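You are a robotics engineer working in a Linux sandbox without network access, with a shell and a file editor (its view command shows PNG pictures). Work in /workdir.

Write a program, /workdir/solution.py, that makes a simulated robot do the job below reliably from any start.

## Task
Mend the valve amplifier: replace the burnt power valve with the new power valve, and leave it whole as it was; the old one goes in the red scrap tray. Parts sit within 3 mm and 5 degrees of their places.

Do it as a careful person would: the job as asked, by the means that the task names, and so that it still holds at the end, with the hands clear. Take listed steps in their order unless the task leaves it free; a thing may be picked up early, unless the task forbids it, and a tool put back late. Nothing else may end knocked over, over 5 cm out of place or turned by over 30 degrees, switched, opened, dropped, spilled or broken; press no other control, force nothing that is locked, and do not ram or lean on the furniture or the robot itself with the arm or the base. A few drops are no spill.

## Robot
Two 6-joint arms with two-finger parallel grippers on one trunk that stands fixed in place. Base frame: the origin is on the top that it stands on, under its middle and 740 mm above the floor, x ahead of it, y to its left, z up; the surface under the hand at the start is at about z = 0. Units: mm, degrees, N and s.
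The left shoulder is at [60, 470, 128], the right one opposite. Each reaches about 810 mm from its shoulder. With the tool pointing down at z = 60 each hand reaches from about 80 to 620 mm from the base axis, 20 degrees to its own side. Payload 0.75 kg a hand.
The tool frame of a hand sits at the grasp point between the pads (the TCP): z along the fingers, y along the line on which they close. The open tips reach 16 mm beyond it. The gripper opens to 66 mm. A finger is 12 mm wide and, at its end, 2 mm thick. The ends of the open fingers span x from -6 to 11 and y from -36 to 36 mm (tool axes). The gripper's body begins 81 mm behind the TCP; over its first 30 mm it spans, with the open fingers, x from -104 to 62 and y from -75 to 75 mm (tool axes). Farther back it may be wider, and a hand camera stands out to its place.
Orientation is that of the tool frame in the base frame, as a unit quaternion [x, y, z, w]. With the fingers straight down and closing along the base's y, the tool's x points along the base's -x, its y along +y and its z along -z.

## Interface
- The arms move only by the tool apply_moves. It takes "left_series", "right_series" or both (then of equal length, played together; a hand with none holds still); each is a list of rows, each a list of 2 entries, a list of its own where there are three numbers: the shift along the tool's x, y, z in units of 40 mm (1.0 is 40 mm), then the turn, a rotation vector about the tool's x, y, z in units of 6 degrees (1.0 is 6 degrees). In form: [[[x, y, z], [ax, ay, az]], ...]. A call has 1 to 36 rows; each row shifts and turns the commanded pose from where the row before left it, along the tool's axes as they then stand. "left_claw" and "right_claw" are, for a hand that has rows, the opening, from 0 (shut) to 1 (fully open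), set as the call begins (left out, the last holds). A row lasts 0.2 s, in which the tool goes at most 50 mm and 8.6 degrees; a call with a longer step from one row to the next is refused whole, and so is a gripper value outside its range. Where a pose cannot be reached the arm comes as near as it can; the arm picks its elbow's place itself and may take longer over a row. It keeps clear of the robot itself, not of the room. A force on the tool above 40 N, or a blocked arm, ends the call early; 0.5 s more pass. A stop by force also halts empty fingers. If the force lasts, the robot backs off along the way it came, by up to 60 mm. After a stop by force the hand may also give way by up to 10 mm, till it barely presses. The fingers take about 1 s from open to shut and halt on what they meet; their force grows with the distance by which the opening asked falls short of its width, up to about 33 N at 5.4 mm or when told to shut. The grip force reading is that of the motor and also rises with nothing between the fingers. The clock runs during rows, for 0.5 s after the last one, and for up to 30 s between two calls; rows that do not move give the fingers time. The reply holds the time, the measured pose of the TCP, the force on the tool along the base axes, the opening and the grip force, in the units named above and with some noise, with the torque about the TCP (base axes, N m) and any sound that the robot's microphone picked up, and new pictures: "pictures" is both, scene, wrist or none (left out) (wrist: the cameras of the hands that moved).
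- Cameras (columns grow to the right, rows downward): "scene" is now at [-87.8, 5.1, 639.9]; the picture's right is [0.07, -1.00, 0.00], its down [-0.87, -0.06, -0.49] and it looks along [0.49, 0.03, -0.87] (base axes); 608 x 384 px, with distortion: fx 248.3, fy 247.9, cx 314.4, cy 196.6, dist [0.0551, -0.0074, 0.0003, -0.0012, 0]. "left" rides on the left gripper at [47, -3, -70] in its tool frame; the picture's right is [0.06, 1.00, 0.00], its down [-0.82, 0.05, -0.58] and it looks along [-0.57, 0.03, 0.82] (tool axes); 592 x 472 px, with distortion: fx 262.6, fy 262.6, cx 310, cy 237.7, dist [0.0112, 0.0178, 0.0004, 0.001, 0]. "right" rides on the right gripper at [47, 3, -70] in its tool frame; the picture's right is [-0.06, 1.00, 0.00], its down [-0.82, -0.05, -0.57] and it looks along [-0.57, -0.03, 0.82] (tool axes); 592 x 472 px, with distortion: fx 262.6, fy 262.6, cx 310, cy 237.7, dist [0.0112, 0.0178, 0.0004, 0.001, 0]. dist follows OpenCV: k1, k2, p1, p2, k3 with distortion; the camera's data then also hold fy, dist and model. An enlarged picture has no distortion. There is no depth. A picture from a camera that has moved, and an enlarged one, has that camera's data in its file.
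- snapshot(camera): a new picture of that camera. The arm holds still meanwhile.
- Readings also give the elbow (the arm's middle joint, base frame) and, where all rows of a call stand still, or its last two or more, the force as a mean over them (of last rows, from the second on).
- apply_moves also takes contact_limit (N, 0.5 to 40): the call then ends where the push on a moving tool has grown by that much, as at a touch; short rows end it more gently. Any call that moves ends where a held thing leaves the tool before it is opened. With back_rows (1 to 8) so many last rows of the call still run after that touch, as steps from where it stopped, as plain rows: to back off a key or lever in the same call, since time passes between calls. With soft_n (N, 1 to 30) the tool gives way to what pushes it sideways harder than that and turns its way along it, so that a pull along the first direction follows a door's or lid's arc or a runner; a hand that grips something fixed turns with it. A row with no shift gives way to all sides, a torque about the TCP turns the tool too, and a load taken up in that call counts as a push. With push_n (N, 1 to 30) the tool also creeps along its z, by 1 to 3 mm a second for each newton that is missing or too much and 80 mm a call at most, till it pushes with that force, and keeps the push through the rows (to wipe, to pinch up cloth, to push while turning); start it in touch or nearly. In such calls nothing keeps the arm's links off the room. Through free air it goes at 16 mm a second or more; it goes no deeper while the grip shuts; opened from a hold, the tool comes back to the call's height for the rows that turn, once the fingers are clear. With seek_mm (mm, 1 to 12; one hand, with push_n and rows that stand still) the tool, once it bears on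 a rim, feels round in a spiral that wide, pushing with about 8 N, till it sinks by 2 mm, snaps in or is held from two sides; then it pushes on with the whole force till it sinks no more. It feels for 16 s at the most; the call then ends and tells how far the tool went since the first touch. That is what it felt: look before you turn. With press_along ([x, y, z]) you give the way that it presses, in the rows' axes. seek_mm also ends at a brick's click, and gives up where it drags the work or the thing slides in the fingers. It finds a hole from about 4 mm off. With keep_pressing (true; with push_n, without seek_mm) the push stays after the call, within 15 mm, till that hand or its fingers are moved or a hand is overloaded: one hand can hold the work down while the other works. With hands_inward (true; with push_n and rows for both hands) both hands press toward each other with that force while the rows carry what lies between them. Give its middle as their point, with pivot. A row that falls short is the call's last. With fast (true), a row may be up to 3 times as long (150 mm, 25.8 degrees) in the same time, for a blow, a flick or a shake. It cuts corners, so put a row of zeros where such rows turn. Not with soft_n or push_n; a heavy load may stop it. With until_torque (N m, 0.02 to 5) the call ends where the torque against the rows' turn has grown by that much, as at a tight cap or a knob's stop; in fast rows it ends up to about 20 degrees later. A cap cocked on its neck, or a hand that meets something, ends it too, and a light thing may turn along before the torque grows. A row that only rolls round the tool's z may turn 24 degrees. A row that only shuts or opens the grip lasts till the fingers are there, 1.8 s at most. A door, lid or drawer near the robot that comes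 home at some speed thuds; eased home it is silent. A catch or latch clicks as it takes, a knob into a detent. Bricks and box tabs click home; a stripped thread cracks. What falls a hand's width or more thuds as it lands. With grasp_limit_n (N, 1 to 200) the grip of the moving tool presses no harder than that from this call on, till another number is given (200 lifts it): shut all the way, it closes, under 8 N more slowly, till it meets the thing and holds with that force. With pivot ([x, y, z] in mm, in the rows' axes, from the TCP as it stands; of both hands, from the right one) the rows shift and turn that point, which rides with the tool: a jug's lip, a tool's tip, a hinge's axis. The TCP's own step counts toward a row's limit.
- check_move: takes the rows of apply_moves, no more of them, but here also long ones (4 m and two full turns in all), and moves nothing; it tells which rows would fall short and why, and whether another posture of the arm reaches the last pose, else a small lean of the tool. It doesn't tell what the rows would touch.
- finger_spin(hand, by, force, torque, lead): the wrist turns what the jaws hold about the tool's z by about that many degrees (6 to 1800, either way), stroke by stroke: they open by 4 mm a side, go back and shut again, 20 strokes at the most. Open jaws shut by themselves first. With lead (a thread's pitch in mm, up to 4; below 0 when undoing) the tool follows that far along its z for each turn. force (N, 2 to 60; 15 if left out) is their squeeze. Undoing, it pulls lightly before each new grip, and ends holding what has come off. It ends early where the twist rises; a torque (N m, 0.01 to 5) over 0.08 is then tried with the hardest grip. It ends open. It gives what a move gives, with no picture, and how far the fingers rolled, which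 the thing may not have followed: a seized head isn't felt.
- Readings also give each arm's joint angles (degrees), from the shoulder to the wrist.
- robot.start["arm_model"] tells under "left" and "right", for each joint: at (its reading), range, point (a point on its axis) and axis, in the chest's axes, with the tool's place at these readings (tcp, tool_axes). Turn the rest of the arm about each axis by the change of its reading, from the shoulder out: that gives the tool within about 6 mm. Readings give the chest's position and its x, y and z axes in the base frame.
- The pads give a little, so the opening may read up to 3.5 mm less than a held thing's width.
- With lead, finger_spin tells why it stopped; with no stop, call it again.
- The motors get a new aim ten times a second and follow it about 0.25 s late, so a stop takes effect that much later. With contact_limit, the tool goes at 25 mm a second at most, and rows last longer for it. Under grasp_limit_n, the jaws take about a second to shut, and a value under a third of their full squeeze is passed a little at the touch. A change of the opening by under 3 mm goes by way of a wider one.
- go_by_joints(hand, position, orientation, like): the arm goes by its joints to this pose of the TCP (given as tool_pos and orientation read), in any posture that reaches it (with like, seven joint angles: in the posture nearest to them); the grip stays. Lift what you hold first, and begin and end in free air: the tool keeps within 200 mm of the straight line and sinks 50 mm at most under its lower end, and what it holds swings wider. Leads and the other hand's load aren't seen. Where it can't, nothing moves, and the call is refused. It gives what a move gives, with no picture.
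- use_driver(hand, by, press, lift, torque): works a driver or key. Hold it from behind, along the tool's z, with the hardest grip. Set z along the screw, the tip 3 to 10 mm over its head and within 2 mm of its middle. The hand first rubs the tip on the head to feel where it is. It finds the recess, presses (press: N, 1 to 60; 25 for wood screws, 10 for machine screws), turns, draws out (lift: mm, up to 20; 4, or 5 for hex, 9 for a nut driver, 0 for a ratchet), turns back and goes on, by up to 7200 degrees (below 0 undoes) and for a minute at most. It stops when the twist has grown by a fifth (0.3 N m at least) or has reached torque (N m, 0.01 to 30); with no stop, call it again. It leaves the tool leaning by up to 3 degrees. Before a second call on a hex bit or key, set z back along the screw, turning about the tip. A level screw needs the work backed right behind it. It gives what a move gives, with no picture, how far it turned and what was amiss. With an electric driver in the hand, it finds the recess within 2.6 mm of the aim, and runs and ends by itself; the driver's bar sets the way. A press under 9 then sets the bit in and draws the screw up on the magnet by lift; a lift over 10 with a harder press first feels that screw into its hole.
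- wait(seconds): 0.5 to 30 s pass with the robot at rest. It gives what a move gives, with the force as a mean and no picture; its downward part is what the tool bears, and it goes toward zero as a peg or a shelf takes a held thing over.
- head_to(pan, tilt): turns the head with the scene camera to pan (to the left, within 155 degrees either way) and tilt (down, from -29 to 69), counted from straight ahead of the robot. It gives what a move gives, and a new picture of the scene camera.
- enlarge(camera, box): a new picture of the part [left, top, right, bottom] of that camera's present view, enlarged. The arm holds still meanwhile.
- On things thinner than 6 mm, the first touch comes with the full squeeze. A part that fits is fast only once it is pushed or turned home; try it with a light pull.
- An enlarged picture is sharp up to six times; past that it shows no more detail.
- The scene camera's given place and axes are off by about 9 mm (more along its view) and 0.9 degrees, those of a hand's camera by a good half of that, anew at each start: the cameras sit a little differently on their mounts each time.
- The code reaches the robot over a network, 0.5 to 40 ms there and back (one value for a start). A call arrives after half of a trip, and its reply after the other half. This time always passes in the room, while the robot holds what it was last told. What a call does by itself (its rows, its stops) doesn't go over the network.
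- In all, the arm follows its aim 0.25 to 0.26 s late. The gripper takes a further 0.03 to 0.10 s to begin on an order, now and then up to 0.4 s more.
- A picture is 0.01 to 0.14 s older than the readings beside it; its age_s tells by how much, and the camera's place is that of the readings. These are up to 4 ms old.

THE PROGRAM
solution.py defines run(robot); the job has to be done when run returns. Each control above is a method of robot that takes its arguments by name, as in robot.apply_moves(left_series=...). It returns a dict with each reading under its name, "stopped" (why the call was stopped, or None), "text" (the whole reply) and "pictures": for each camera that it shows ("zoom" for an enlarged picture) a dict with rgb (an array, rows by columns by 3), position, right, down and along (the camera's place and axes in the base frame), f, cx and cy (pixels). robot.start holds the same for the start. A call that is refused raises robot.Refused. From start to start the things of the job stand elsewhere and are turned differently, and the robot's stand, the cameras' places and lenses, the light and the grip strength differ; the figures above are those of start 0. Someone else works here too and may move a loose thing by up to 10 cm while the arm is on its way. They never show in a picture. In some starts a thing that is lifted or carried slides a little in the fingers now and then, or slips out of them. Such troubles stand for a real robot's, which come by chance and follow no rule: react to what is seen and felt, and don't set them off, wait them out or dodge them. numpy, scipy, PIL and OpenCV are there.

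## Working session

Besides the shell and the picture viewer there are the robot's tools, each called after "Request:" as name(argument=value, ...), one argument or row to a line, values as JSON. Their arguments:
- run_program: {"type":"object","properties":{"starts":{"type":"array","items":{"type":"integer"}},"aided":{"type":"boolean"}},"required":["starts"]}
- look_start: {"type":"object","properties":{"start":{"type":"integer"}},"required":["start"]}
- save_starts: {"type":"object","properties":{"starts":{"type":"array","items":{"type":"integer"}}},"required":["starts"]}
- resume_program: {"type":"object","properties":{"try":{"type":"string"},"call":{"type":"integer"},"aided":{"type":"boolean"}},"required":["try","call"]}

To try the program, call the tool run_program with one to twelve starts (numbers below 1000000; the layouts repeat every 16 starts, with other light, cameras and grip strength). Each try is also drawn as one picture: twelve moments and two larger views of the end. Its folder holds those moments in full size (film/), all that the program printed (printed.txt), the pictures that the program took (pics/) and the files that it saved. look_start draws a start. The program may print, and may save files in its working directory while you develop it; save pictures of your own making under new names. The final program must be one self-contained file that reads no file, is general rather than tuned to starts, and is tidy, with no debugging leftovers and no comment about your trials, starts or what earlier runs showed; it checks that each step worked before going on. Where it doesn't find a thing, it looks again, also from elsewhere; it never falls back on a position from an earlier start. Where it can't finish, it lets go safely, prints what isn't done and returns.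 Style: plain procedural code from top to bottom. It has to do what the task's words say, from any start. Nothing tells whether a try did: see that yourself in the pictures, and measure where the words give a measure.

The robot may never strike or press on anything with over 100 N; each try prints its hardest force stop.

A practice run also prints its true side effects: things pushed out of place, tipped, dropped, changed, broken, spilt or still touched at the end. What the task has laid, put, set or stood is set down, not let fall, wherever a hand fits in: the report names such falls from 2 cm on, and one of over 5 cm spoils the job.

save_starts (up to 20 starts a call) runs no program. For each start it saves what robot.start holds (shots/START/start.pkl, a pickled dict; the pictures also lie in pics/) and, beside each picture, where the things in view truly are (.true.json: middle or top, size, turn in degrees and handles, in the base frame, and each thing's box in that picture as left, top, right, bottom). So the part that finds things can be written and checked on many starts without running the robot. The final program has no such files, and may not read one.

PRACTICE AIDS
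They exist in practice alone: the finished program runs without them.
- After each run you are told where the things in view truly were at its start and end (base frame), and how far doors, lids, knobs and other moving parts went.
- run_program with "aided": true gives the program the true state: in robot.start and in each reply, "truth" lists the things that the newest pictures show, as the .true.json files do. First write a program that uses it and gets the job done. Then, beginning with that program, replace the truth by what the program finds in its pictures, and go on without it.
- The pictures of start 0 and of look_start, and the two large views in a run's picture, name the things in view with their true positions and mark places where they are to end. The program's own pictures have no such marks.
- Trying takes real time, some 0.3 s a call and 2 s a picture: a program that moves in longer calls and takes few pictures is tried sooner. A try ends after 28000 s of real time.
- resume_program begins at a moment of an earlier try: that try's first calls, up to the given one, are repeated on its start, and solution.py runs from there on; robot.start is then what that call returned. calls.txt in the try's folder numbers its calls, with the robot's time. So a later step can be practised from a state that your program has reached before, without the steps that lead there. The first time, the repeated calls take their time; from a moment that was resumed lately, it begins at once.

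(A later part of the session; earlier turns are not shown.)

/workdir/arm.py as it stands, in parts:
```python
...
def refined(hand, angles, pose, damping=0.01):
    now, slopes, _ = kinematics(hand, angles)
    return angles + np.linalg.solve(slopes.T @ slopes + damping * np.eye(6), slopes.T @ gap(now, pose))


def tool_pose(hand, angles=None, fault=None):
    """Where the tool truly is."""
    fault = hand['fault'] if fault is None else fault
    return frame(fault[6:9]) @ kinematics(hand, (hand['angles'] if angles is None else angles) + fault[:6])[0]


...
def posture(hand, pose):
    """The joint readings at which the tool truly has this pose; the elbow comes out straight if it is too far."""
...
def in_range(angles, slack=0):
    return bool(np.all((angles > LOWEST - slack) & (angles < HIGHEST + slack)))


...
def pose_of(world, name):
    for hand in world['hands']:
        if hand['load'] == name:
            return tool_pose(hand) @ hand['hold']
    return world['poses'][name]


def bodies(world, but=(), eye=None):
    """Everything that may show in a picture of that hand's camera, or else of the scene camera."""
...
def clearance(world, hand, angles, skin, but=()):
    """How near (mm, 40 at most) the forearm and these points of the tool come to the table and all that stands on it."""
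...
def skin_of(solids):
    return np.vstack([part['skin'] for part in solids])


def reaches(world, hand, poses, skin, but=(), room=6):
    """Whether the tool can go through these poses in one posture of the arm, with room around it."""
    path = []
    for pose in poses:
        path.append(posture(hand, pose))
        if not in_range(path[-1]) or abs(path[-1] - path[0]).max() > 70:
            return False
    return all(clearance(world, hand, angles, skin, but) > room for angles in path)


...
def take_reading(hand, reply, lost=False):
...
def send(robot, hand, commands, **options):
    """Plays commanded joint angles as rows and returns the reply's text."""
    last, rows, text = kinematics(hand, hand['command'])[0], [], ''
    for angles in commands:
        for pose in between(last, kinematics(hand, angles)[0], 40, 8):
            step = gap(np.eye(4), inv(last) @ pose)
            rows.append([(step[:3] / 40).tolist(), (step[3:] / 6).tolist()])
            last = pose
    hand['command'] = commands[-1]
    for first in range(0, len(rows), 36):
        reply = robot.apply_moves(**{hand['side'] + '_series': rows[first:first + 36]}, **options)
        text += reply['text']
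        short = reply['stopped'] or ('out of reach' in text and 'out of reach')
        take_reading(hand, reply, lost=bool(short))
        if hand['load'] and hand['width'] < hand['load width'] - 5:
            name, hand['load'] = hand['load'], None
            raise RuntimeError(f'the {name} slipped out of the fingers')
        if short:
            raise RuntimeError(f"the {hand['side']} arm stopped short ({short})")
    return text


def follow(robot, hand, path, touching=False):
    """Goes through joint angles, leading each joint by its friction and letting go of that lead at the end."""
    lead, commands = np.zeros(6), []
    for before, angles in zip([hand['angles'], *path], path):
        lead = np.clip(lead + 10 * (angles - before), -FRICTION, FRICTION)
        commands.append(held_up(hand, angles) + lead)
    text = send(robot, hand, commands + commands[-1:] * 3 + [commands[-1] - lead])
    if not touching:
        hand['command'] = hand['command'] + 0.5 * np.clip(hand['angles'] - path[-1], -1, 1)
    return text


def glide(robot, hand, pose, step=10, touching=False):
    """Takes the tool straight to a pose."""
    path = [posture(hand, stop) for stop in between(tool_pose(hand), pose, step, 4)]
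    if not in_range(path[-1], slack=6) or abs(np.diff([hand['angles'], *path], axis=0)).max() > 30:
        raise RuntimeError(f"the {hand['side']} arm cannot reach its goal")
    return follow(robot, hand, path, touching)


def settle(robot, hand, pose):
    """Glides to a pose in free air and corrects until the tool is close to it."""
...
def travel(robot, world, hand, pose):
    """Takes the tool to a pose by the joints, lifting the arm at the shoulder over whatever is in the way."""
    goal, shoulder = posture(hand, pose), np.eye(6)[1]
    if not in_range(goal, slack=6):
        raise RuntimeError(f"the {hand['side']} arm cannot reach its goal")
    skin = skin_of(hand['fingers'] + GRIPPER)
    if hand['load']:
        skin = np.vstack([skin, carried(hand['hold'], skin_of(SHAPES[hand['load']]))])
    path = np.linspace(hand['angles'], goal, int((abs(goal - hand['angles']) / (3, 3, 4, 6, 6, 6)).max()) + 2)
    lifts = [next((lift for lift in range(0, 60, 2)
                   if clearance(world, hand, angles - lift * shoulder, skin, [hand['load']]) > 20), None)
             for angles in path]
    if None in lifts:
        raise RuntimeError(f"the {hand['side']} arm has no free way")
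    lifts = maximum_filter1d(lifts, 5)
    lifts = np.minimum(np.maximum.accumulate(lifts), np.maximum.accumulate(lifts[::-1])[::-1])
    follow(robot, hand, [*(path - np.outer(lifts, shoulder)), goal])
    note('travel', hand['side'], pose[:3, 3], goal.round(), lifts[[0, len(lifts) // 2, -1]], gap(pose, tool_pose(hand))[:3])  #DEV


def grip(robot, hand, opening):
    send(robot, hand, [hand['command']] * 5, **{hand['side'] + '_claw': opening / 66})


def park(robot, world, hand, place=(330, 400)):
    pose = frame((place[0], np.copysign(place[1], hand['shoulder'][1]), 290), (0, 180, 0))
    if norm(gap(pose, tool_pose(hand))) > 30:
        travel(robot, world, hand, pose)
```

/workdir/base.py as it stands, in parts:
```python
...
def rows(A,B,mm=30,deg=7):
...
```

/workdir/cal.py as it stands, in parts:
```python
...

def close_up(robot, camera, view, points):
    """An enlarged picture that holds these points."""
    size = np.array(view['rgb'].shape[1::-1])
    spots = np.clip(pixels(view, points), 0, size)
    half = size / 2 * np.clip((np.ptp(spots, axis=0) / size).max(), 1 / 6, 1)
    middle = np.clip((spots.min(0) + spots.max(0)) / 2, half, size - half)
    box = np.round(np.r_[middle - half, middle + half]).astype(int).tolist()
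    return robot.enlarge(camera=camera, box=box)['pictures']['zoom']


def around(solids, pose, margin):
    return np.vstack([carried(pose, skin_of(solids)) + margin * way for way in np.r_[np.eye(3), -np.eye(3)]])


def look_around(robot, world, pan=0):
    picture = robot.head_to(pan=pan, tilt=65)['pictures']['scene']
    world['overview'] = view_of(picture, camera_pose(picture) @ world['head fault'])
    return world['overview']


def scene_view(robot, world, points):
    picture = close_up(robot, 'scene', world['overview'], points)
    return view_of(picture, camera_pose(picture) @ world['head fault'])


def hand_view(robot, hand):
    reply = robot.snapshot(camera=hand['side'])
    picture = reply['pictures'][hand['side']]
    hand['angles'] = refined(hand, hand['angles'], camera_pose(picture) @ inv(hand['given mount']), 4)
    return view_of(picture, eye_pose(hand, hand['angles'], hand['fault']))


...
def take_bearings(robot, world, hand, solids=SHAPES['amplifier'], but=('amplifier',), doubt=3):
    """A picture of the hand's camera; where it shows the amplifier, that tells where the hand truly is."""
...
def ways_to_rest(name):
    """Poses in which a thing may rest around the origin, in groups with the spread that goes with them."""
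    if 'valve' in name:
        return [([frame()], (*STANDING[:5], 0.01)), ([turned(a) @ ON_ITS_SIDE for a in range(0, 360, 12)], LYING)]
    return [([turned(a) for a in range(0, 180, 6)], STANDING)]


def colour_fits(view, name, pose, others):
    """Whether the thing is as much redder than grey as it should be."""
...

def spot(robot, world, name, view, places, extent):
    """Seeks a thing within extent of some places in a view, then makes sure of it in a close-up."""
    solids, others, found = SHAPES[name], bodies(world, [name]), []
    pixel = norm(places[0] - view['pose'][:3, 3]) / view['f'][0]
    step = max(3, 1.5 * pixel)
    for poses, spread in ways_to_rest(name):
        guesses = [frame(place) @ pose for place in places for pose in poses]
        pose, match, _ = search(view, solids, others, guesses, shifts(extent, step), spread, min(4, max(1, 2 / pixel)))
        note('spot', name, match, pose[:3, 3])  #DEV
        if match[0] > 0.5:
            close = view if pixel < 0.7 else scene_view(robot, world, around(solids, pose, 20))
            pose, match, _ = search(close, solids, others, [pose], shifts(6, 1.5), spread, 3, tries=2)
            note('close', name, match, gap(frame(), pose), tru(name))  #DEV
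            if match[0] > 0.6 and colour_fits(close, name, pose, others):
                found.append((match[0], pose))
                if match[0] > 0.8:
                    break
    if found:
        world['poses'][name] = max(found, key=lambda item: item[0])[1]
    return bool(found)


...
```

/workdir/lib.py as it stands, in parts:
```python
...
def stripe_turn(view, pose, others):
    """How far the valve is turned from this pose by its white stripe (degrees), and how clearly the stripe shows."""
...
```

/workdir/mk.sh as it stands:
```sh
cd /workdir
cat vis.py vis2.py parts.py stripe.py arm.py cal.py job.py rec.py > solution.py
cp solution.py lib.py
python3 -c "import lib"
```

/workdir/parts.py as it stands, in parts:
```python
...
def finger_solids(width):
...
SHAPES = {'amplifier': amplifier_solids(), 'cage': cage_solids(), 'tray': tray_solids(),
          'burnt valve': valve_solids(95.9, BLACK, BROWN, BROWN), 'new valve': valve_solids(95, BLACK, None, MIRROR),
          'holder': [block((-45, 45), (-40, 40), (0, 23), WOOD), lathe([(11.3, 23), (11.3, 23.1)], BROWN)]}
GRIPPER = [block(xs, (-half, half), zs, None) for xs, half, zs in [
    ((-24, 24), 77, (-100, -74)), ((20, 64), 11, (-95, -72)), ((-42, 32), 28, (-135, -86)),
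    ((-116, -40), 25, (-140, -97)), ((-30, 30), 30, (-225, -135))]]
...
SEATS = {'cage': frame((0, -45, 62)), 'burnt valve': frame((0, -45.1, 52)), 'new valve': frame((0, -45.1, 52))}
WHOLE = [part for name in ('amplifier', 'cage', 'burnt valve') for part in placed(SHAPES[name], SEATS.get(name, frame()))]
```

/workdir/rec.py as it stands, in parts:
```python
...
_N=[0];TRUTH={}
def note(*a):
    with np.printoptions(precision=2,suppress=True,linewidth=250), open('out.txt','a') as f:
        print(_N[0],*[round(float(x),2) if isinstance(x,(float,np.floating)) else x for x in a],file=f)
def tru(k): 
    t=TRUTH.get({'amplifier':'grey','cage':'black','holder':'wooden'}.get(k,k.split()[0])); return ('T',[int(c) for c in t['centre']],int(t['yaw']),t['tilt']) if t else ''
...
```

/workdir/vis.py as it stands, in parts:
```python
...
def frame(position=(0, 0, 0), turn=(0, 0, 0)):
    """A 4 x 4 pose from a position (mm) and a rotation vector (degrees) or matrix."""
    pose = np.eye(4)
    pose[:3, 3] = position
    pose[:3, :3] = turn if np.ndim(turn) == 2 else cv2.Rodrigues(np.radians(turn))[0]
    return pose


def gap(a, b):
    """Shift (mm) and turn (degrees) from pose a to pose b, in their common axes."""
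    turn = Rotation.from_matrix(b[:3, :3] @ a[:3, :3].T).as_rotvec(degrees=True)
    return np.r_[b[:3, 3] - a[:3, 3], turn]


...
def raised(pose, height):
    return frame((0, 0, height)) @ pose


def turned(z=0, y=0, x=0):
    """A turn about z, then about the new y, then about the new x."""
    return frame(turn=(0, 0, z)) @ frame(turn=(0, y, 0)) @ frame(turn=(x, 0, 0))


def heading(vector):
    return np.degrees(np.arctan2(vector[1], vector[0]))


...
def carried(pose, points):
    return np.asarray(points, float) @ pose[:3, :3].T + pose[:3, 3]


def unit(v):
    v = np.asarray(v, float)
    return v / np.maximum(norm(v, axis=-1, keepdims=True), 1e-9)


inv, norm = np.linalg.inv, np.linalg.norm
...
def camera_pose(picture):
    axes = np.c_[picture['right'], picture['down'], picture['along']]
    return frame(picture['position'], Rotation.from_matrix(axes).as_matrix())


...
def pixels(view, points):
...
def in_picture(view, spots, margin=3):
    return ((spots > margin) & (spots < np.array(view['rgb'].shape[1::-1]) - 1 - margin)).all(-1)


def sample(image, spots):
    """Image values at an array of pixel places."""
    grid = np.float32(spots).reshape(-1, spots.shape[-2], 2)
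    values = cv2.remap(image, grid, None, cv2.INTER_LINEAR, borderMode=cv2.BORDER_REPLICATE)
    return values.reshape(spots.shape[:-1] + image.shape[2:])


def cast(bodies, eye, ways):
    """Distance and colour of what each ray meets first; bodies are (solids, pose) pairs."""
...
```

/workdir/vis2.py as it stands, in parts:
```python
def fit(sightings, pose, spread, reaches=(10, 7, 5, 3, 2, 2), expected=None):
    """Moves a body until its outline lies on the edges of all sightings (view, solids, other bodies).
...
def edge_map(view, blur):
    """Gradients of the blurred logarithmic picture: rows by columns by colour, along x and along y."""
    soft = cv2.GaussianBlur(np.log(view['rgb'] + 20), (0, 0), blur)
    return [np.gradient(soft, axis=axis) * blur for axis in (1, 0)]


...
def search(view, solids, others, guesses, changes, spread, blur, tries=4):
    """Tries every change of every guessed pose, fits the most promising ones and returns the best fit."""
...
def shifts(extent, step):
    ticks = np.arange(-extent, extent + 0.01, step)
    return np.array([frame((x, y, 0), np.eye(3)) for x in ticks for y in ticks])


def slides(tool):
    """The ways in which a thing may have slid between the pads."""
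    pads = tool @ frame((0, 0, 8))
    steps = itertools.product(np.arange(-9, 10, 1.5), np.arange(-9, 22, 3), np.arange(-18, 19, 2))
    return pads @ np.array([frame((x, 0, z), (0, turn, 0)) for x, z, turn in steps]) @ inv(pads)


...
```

View /workdir/v/m.png

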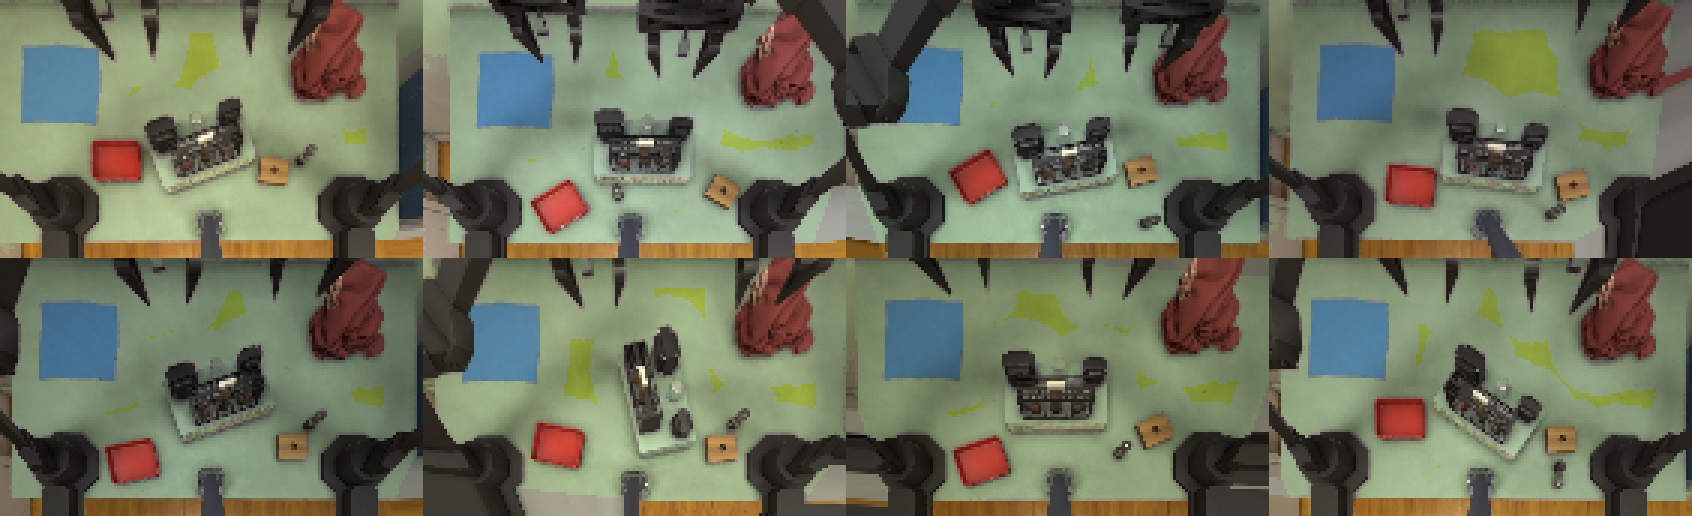

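```bash
cd /workdir && python3 - <<'EOF'
s=open('arm.py').read()
s=s.replace('''as rows and returns the reply's text."""''','''as rows. Returns the last reply, with the text of all."""''')
s=s.replace('''({short})")
    return text''','''({short})")
    return dict(reply, text=text)''')
s=s.replace("    text = send(robot, hand, commands + commands","    reply = send(robot, hand, commands + commands").replace("-1, 1)\n    return text","-1, 1)\n    return reply")
s=s.replace('''    skin = skin_of(hand['fingers'] + GRIPPER)
    if hand['load']:
        skin = np.vstack([skin, carried(hand['hold'], skin_of(SHAPES[hand['load']]))])
''','''    skin = laden_skin(hand)
''')
s=s.replace('''def reaches(''','''def laden_skin(hand):
    load = [carried(hand['hold'], skin_of(SHAPES[hand['load']]))] if hand['load'] else []
    return np.vstack([skin_of(hand['fingers'] + GRIPPER), *load])


def reaches(''')
s=s.replace('''def grip(''','''def rise_clear(robot, world, hand):
    """Lifts the tool straight up until nothing is near it or its load."""
    poses = [raised(tool_pose(hand), z) for z in range(10, 131, 10)]
    poses = [pose for pose in poses if in_range(posture(hand, pose), slack=5)]
    for pose in poses:
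        if pose is poses[-1] or clearance(world, hand, posture(hand, pose), laden_skin(hand), [hand['load']]) > 15:
            glide(robot, hand, pose, 6)
            break


def grip(''')
open('arm.py','w').write(s)
s=open('cal.py').read()
s=s.replace('''    reply = robot.snapshot(camera=hand['side'])
    picture = reply['pictures'][hand['side']]
    hand['angles'] = refined(hand, hand['angles'], camera_pose(picture) @ inv(hand['given mount']), 4)
''','''    picture = send(robot, hand, [hand['command']], pictures='wrist')['pictures'][hand['side']]
''')
a=s.index("def close_up");b=s.index("def around")
s=s[:a]+s[b:]
s=s.replace('''    picture = close_up(robot, 'scene', world['overview'], points)
''','''    """An enlarged picture of the scene camera that holds these points."""
    size = np.array(world['overview']['rgb'].shape[1::-1])
    spots = np.clip(pixels(world['overview'], points), 0, size)
    half = size / 2 * np.clip((np.ptp(spots, axis=0) / size).max(), 1 / 6, 1)
    middle = np.clip((spots.min(0) + spots.max(0)) / 2, half, size - half)
    box = np.round(np.r_[middle - half, middle + half]).astype(int).tolist()
    picture = robot.enlarge(camera='scene', box=box)['pictures']['zoom']
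''')
a=s.index("def spot(")
s=s[:a]+'''def spot(robot, world, name, places, extent, view=None):
    """Seeks a thing within extent of some places, then makes sure of it in a close-up."""
    solids, others, found = SHAPES[name], bodies(world, [name]), []
    view = view or scene_view(robot, world, around(solids, frame(places[0]), extent + 30))
    pixel = norm(places[0] - view['pose'][:3, 3]) / view['f'][0]
    for poses, spread in ways_to_rest(name):
        guesses = [frame(place) @ pose for place in places for pose in poses]
        pose, match, _ = search(view, solids, others, guesses, shifts(extent, max(3, 1.5 * pixel)), spread,
                                np.clip(2 / pixel, 1, 4), tries=6)
        note('spot', name, match, pose[:3, 3])  #DEV
        if match[0] > (0.2 if pixel > 2 else 0.45):
            close = scene_view(robot, world, around(solids, pose, 20))
            pose, match, _ = search(close, solids, others, [pose], shifts(min(extent, 15), 1.5), spread, 3, tries=2)
            note('close', name, match, pose[:3, 3], tru(name))  #DEV
            if match[0] > 0.58 and colour_fits(close, name, pose, others):
                found.append((match[0], pose))
                if match[0] > 0.85:
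                    break
    if found:
        world['poses'][name] = max(found, key=lambda item: item[0])[1]
    return bool(found)


def ledges(world, name):
    """The patches above the table (middle and extent) on which a valve may have come to rest."""
    patches = [('holder', (0, 0, 9), 3), ('tray', (0, 0, 4), 55), ('amplifier', (-75, -20, 62), 80),
               ('amplifier', (75, -20, 62), 80), ('holder', (0, 0, 23), 35)] * ('valve' in name)
    return [(carried(world['poses'][under], middle), extent) for under, middle, extent in patches if under in world['poses']]


def find(robot, world, name):
    """Finds a loose thing: near its last place, then anywhere, then again with the head and the arms elsewhere."""
    tiles = np.array([(x, y, 0) for x in (160, -40, 360, 560) for y in (-200, 200, 0, -400, 400)])
    if name in world['poses']:
        last = carried(world['poses'][name], skin_of(SHAPES[name]).mean(0)) * (1, 1, 0)
        tiles = tiles[np.argsort(norm(tiles - last, axis=1))]
        near = [(place, extent) for place, extent in ledges(world, name) if norm((place - last)[:2]) < extent + 30]
        if any(spot(robot, world, name, [place], extent) for place, extent in near + [(last, 110)]):
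            return
    for pan, parking in ((0, (330, 400)), (-12, (300, 560))):
        for hand in world['hands']:
            if not hand['load']:
                park(robot, world, hand, parking)
        if spot(robot, world, name, tiles, 100, look_around(robot, world, pan)):
            return
        if any(spot(robot, world, name, [place], extent) for place, extent in ledges(world, name) + [(t, 105) for t in tiles]):
            return
    raise RuntimeError(f'the {name} is nowhere to be seen')


def bare_places(robot, world, start, keep_off):
    """Poses on bare table for a thing up to the cage's size: near the start pose, little turned, off the named things."""
    view = look_around(robot, world)
    grid = np.moveaxis(np.mgrid[-100:760:10, -700:701:10, 0:1], 0, -1)[:, :, 0].astype(float)
    points, spots, eye = grid.reshape(-1, 3), pixels(view, grid), view['pose'][:3, 3]
    light = sample(np.log(cv2.GaussianBlur(view['rgb'], (0, 0), 1) + 10), spots)
    light -= np.median(light[10:65, 25:-25].reshape(-1, 3), 0)
    bare = (np.ptp(light, axis=2) < 0.15) & (abs(light.mean(2)) < 0.45) & in_picture(view, spots)
    bare &= sample(np.hypot(*edge_map(view, 1)).mean(2), spots) < 0.05
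    bare &= np.isinf(cast(bodies(world), eye, unit(points - eye))[0]).reshape(bare.shape)
    room = 10 * cv2.distanceTransform(np.pad(np.uint8(bare), 1), cv2.DIST_L2, 5)[1:-1, 1:-1]
    cost = norm(points - start[:3, 3], axis=1)
    cost += sum(2 * np.maximum(0, 230 - norm(points - world['poses'][name][:3, 3], axis=1)) for name in keep_off)
    places = []
    for turn in range(-90, 91, 15):
        pose = turned(heading(start[:, 0]) + turn)
        least = np.min([sample(room, (grid + x * pose[:3, 0] - points[0])[..., 1::-1] / 10) for x in (-70, 0, 70)], 0).ravel()
        rating = cost + 6 * np.maximum(0, 85 - least) + abs(turn)
        places += [(rating[i], frame(points[i]) @ pose) for i in np.flatnonzero(least > 55)[::5]]
    return [pose for _, pose in sorted(places, key=lambda item: item[0])[:400]]
'''
open('cal.py','w').write(s)
EOF
cat > job.py <<'EOF'


# ---------------------------------------------------------------- handling things

PAD = frame((2.5, 0, 10))  # where the pads bear on a thing, in the tool's axes
OPENING = {'cage': 32, 'burnt valve': 46, 'new valve': 50}
THICKNESS = {'cage': 11.5, 'burnt valve': 27, 'new valve': 27}
HOVER, OVER_THE_VALVES = 55, 105


def grasp(height, azimuth, lean):
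    """A pose of the tool in a thing's axes: the camera toward the azimuth, the wrist leaning that way too."""
    return frame((0, 0, height)) @ turned(azimuth, lean, 180) @ inv(PAD)


def first_goal(world, hand, name, tool, goals, rise, room):
    """The first of these poses of a thing at which, and over which, the hand can hold it by that grasp."""
    skin = skin_of(finger_solids(OPENING[name]) + GRIPPER)
    return next((goal for goal in goals
                 if reaches(world, hand, [goal @ tool, raised(goal @ tool, rise)], skin[skin[:, 2] < 0], [name], room)), None)


def choose(world, name, options, goals, rise):
    """The first (pose, grasp) option, and a hand for it, by which the thing can be brought to one of the goals."""
    for room in (12, 5):
        for pose, tool in options:
            for hand in sorted(world['hands'], key=lambda hand: norm(hand['shoulder'] - pose[:3, 3])):
                if all(first_goal(world, hand, name, tool, stops, rise, room) is not None for stops in ([pose], goals)):
                    note('choose', room, [i for i, o in enumerate(options) if o[0] is pose and o[1] is tool])  #DEV
                    world['poses'][name] = pose
                    return hand, tool
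    raise RuntimeError(f'no hand can reach the {name}')


def check_place(robot, world, hand, name):
    """Measures a resting thing with the hand's camera."""
    view, pose, others = take_bearings(robot, world, hand), world['poses'][name], bodies(world, [name], hand)
    spread = (6, 6, 2, 0.5, 0.5, 0.01 if 'valve' in name else 3) if pose[2, 2] > 0.7 else (2, 6, 6, 5, 1, 0.01)
    pose, match, _ = search(view, SHAPES[name], others, [pose], shifts(12, 1.5), spread, 3)
    note('check', name, match, gap(world['poses'][name], pose), tru(name))  #DEV
    if match[0] < 0.45:
        raise RuntimeError(f'the {name} is no longer where it was')
    world['poses'][name] = pose
    return view


def check_hold(robot, world, hand):
    """Measures how the load sits in the fingers, with the hand's camera and the scene camera."""
    name = hand['load']
    spread = (4, 4, 4, 4, 4, 0.01 if 'valve' in name else 3)
    near = (take_bearings(robot, world, hand), SHAPES[name], bodies(world, [name], hand))
    pose, _, _ = search(*near, [pose_of(world, name)], slides(tool_pose(hand)), spread, 3)
    far = (scene_view(robot, world, around(SHAPES[name], pose, 10)), SHAPES[name], bodies(world, [name]))
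    first = pose  #DEV
    pose, match, _ = fit([near, far], pose, spread, (8, 5, 3, 2, 2))
    note('hold', name, match, gap(hand['hold'], inv(tool_pose(hand)) @ pose), gap(first, pose), pose[:3, 3], tru(name))  #DEV
    if match[0] < 0.4:
        raise RuntimeError(f'the {name} cannot be made out in the fingers')
    if name == 'new valve':
        turn, clarity = max((stripe_turn(view, pose, others) for view, _, others in (near, far)), key=lambda s: s[1])
        note('stripe', *[np.array(stripe_turn(view, pose, others)) for view, _, others in (near, far)])  #DEV
        if clarity > 3.3:
            pose = pose @ turned(turn)
    hand['hold'] = inv(tool_pose(hand)) @ pose


def pick(robot, world, name, options, goals, rise):
    """Takes hold of a thing, looking at it again on the way down, and lifts it straight up. Returns the hand."""
    hand, tool = choose(world, name, options, goals, rise)
    for other in world['hands']:
        if other is not hand:
            park(robot, world, other)
    grip(robot, hand, OPENING[name])
    travel(robot, world, hand, raised(world['poses'][name] @ tool, HOVER))
    for height in (HOVER - 12, 0):
        check_place(robot, world, hand, name)
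        settle(robot, hand, raised(world['poses'][name] @ tool, height))
    grip(robot, hand, 0)
    note('width', hand['width'], tru(name))  #DEV
    if abs(hand['width'] - THICKNESS[name]) > 4:
        grip(robot, hand, OPENING[name])
        raise RuntimeError(f'the fingers missed the {name}')
    start = tool_pose(hand)
    hand.update({'load': name, 'load width': hand['width'], 'hold': inv(start) @ world['poses'][name]})
    glide(robot, hand, raised(start, 25), 4, touching=True)
    if gap(start, tool_pose(hand))[2] < 12:
        let_go(robot, world, hand)
        raise RuntimeError(f'the {name} does not come free')
    glide(robot, hand, raised(start, rise))
    return hand


def carry(robot, world, hand, goals, rise):
    """Brings the load over the first goal that the hand can reach, and returns that goal."""
    name = hand['load']
    for room in (10, 2):
        goal = first_goal(world, hand, name, inv(hand['hold']), goals, rise, room)
        if goal is not None:
            travel(robot, world, hand, raised(goal, rise) @ inv(hand['hold']))
            return goal
    raise RuntimeError(f'the {name} cannot be brought to its place as it is held')


def lower(robot, hand, goal, height, step=3):
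    """Lowers the load toward that height over its goal. Returns the height that it came to, and whether it snapped in."""
    reply = glide(robot, hand, raised(goal, height) @ inv(hand['hold']), step, touching=True)
    note('lower', height, gap(goal, tool_pose(hand) @ hand['hold']), hand['push'])  #DEV
    return gap(goal, tool_pose(hand) @ hand['hold'])[2], 'snap' in reply['text']


def let_go(robot, world, hand):
    """Stops pressing, opens the fingers and lifts them clear."""
    name = hand['load']
    follow(robot, hand, [hand['angles']], touching=True)
    world['poses'][name], hand['load'] = pose_of(world, name), None
    grip(robot, hand, OPENING[name])
    glide(robot, hand, raised(tool_pose(hand), HOVER))


def set_down(robot, world, hand, goal):
    """Lowers the load until what is under it bears it, and lets go."""
    lower(robot, hand, goal, 10, 6)
    for height in (-4, -8, -12):
        if lower(robot, hand, goal, height, 2)[0] > height + 3:
            break
    let_go(robot, world, hand)


def plug_in(robot, world, hand, goal, depth, pushes):
    """Lines the load up over a seat of that depth, lowers it in, pushes until it snaps home, and lets go."""
    for _ in range(5):
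        for _ in range(3):
            settle(robot, hand, raised(goal, depth + 5) @ inv(hand['hold']))
            check_hold(robot, world, hand)
            miss = gap(goal, pose_of(world, hand['load']))
            if norm(miss[:2]) < 1.3 and norm(miss[3:]) < 1.5:
                break
        height, home = lower(robot, hand, goal, 0)
        if height < depth - 5:
            break
    else:
        raise RuntimeError(f"the {hand['load']} does not go into its seat")
    for push in pushes:
        home = home or lower(robot, hand, goal, -push)[1]
    let_go(robot, world, hand)


def hand_with(world, name):
    return next((hand for hand in world['hands'] if hand['load'] == name), None)


def seat_of(world, name):
    return world['poses']['amplifier'] @ SEATS[name]


def is_seated(robot, world, name):
    """Whether the scene camera shows a part in its place on the amplifier."""
    for hand in world['hands']:
        park(robot, world, hand)
    seat, others = seat_of(world, name), bodies(world, [name])
    view = scene_view(robot, world, around(SHAPES[name], seat, 15))
    lifts = np.array([frame((0, 0, z)) for z in range(0, 16, 2)])
    pose, match, _ = search(view, SHAPES[name], others, [seat], lifts, (1, 1, 6, 2, 2, 0.01 if 'valve' in name else 3), 2)
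    miss = gap(seat, pose)
    note('seated', name, match, miss, tru(name))  #DEV
    if match[0] > 0.6:
        world['poses'][name] = pose
    return match[0] > 0.6 and norm(miss[:3]) < 2.5 and norm(miss[3:]) < 3


# ---------------------------------------------------------------- the job

def new_hand(robot, side):
    model, chest = robot.start['arm_model'][side], np.array(robot.start['chest position'])
    hand = {'side': side, 'model': model, 'chest': chest, 'shoulder': chest + model['point'][1], 'load': None,
            'first tool': frame(model['tcp'], Rotation.from_matrix(np.transpose(model['tool_axes'])).as_matrix()),
            'fault': np.zeros(15), 'fixes': []}
    take_reading(hand, robot.start, lost=True)
    hand['mount'] = inv(tool_pose(hand)) @ camera_pose(robot.start['pictures'][side])
    return hand


def check_cameras(robot, world):
    """Finds how each hand's camera sits from where it sees the fingers."""
    for hand in world['hands']:
        park(robot, world, hand, (370, 230))
        sightings = []
        for opening in (24, 66):
            grip(robot, hand, opening)
            sightings.append((dict(hand_view(robot, hand), pose=hand['mount']), hand['fingers'], ()))
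        fingers, _, _ = fit(sightings, frame(), (5, 5, 5, 0.02, 0.02, 0.02), (25, 18, 10, 6))
        fingers, match, _ = fit(sightings, fingers, (5, 5, 5, 0.4, 0.4, 0.4), (4, 3, 2, 2))
        note('mount', match, gap(frame(), fingers))  #DEV
        if match.mean() < 0.5:
            raise RuntimeError(f"the {hand['side']} hand's camera does not show its fingers")
        hand['mount'] = inv(fingers) @ hand['mount']


def find_amplifier(robot, world):
    """Finds the amplifier and, since it stands level on the table, corrects the scene camera's pose by it."""
    for pan in (0, 20, -20):
        guesses = [frame((260, 6 * pan, 0), (0, 0, a)) for a in range(0, 360, 6)]
        pose, match, _ = search(look_around(robot, world, pan), WHOLE, (), guesses, shifts(180, 6),
                                (30, 30, 10, 0.5, 0.5, 10), 1.5)
        view = scene_view(robot, world, around(WHOLE, pose, 8))
        pose, match, _ = fit([(view, WHOLE, ())], pose, (30, 30, 30, 3, 3, 10))
        if match[0] > 0.7:
            break
        for hand in world['hands']:
            park(robot, world, hand)
    else:
        raise RuntimeError('the amplifier is nowhere to be seen')
    place = pose[:3, 3] - 0.7 * pose[2, 3] * view['pose'][:3, 2] / view['pose'][2, 2]
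    level = frame(place * (1, 1, 0), (0, 0, heading(pose[:, 0])))
    correction = inv(view['pose']) @ level @ inv(pose) @ view['pose']
    world['head fault'] = world['head fault'] @ correction
    world['overview']['pose'] = world['overview']['pose'] @ correction
    world['poses'] = {'amplifier': level, 'cage': level @ SEATS['cage'], 'burnt valve': level @ SEATS['burnt valve']}
    note('amp', match, gap(frame(), pose), gap(frame(), level), tru('amplifier'))  #DEV


def check_arms(robot, world):
    """Learns each arm's faults from looks at the amplifier in different postures."""
    middle = carried(world['poses']['amplifier'], (0, -20, 260))
    for hand in world['hands']:
        outward = unit((middle - hand['shoulder']) * (1, 1, 0))
        for back, lean, roll in ((90, 0, 0), (20, 15, 70), (20, 15, -70), (60, 10, -35), (60, 10, 35)):
            if len(hand['fixes']) < 3:
                poses = [frame(middle - (back + 2 * more) * outward) @ turned(heading(outward), 180 - lean - more)
                         @ turned(roll) for more in range(0, 45, 5)]
                travel(robot, world, hand, next((pose for pose in poses if in_range(posture(hand, pose))), poses[0]))
                take_bearings(robot, world, hand, WHOLE, world['poses'], 4.5 if hand['fixes'] else 9)
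        park(robot, world, hand)
        note(hand['fault'])  #DEV
        if len(hand['fixes']) < 3:
            raise RuntimeError(f"the {hand['side']} hand's camera does not show the amplifier")


def find_loose_things(robot, world):
    for name in ('tray', 'holder', 'new valve'):
        find(robot, world, name)


def cage_grasps(world):
    return [(world['poses']['cage'], grasp(102.5, azimuth, lean))
            for lean in (0, 10, -10, 20, -20, 30, -30) for azimuth in (0, 180)]


def take_cage_off(robot, world):
    places = bare_places(robot, world, seat_of(world, 'cage'), ('tray', 'holder', 'new valve'))
    hand = hand_with(world, 'cage') or pick(robot, world, 'cage', cage_grasps(world), places, OVER_THE_VALVES)
    place = carry(robot, world, hand, places, 40)
    check_hold(robot, world, hand)
    set_down(robot, world, hand, place)
    check_place(robot, world, hand, 'cage')


def side_grasps(pose, leans):
    """Grasps of a valve with the wrist toward its -x, the side that is up when it lies."""
    spins = range(0, 360, 15) if pose[2, 2] > 0.7 else (0, 15, -15)
    return [(pose @ turned(spin), grasp(64, 180 * (lean > 0), lean)) for lean in leans for spin in spins]


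def laid_down(place):
    """Poses in which a valve lies nearly level around a place, with its base on the ground."""
    return [place @ turned(turn) @ frame((-45, 0, 16 - 0.3 * slope), (0, 90 - slope, 0))
            for slope in (15, 25) for turn in (0, 180, 30, -30, 150, -150, 60, -60, 120, -120)]


def scrap_burnt_valve(robot, world):
    name = 'burnt valve'
    goals = laid_down(raised(world['poses']['tray'], 4))
    hand = hand_with(world, name)
    if not hand:
        pose = world['poses'][name]
        leans = (30, -30, 40, -40, 20, -20) if pose[2, 2] > 0.7 else (75, -75, 90, -90, 60, -60)
        hand = pick(robot, world, name, side_grasps(pose, leans), goals, HOVER)
    carry(robot, world, hand, goals, HOVER)
    find(robot, world, 'tray')
    check_hold(robot, world, hand)
    floor = raised(world['poses']['tray'], 4)
    set_down(robot, world, hand, carry(robot, world, hand, laid_down(floor), HOVER))
    park(robot, world, hand)
    if not spot(robot, world, name, [floor[:3, 3]], 55):
        note('NOT SEEN')


def stand_up_new_valve(robot, world):
    """Stands the new valve in the wooden holder, where it can be taken from above."""
    name = 'new valve'
    spins = [frame((0, 0, 9), (0, 0, spin)) for spin in range(0, 360, 15)]
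    hand = hand_with(world, name)
    if not hand:
        options = side_grasps(world['poses'][name], (55, 62, 70, -45, -55, 80, 90))
        hand = pick(robot, world, name, options, [world['poses']['holder'] @ spin for spin in spins], HOVER)
    for _ in range(2):
        find(robot, world, 'holder')
        goals = sorted((world['poses']['holder'] @ spin for spin in spins),
                       key=lambda goal: norm(posture(hand, goal @ inv(hand['hold'])) - hand['angles']))
        goal = carry(robot, world, hand, goals, 40)
    check_hold(robot, world, hand)
    check_place(robot, world, hand, 'holder')
    plug_in(robot, world, hand, frame(carried(world['poses']['holder'], (0, 0, 9)), goal[:3, :3]), 14, [4])


def read_stripe(robot, world):
    """Finds which way the standing new valve's stripe faces, looking from other sides if need be."""
    name = 'new valve'
    pose = world['poses'][name]
    hand = min(world['hands'], key=lambda hand: norm(hand['shoulder'] - pose[:3, 3]))
    turn, clarity = stripe_turn(scene_view(robot, world, around(SHAPES[name], pose, 10)), pose, bodies(world, [name]))
    note('stripe', turn, clarity)  #DEV
    away = heading(pose[:3, 3] - world['overview']['pose'][:3, 3])
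    for azimuth in away + np.array([0, 70, -70, 35, -35, 125, -125, 180]):
        stand = frame(pose[:3, 3]) @ turned(azimuth) @ frame((30, 0, 0)) @ grasp(125, 0, 0)
        if clarity < 3.3 and reaches(world, hand, [stand], skin_of(hand['fingers'] + GRIPPER), room=15):
            grip(robot, hand, OPENING[name])
            travel(robot, world, hand, stand)
            view = check_place(robot, world, hand, name)
            turn, clarity = stripe_turn(view, world['poses'][name], bodies(world, [name], hand))
            note('stripe', turn, clarity)  #DEV
    if clarity < 3.3:
        raise RuntimeError("the new valve's stripe is nowhere to be seen")
    world['poses'][name] = world['poses'][name] @ turned(turn)


def fit_new_valve(robot, world):
    name = 'new valve'
    hand, seat = hand_with(world, name), seat_of(world, name)
    if not hand:
        find(robot, world, name)
        if world['poses'][name][2, 2] < 0.7:
            stand_up_new_valve(robot, world)
            for hand in world['hands']:
                park(robot, world, hand)
            find(robot, world, name)
        read_stripe(robot, world)
        options = [(world['poses'][name], grasp(64, aside - 90, lean))
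                   for asides in ((45, -45, 20, -20, 0, 65, -65), (90, -90, 135, -135, 180))
                   for lean in (0, 12, -12, 24, -24) for aside in asides]
        hand = pick(robot, world, name, options, [seat], HOVER)
    carry(robot, world, hand, [seat], HOVER)
    check_hold(robot, world, hand)
    plug_in(robot, world, hand, seat, 14, (6, 12, 17))
    if not is_seated(robot, world, name):
        raise RuntimeError('the new valve does not sit in its socket')


def put_cage_back(robot, world):
    hand, seat = hand_with(world, 'cage'), seat_of(world, 'cage')
    if not hand:
        before = world['poses']['cage']
        find(robot, world, 'cage')
        if world['poses']['cage'][:3, 0] @ before[:3, 0] < 0:
            world['poses']['cage'] = world['poses']['cage'] @ turned(180)
        hand = pick(robot, world, 'cage', cage_grasps(world), [seat], OVER_THE_VALVES)
    carry(robot, world, hand, [seat], OVER_THE_VALVES)
    check_hold(robot, world, hand)
    glide(robot, hand, raised(seat, OVER_THE_VALVES - 6) @ inv(hand['hold']))
    plug_in(robot, world, hand, seat, 10, (6, 12, 17))
    if not is_seated(robot, world, 'cage'):
        raise RuntimeError('the cage does not sit in its place')


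STEPS = [("check the hands' cameras", check_cameras), ('find the amplifier', find_amplifier),
         ('check the arms', check_arms), ('find the loose things', find_loose_things),
         ('take the cage off', take_cage_off), ('put the burnt valve in the tray', scrap_burnt_valve),
         ('plug in the new valve', fit_new_valve), ('put the cage back', put_cage_back)]


def run(robot):
    world = {'hands': [new_hand(robot, side) for side in ('left', 'right')], 'poses': {}, 'head fault': frame()}
    for index, (title, step) in enumerate(STEPS):
        note('=====', title, _tm.process_time()); _pk.dump(world, open(f'world{_N[0]}.pkl', 'wb'))  #DEV
        for attempt in range(2):
            try:
                step(robot, world)
                break
            except RuntimeError as trouble:
                print(title, trouble)
                note('TROUBLE', trouble)
                robot.wait(seconds=2); look_around(robot, world); note([tru(n) for n in SHAPES])
                for hand in world['hands']:
                    rise_clear(robot, world, hand)
                    if not hand['load']:
                        park(robot, world, hand)
        else:
            return
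EOF
sh mk.sh
```

```text
(no output)
```

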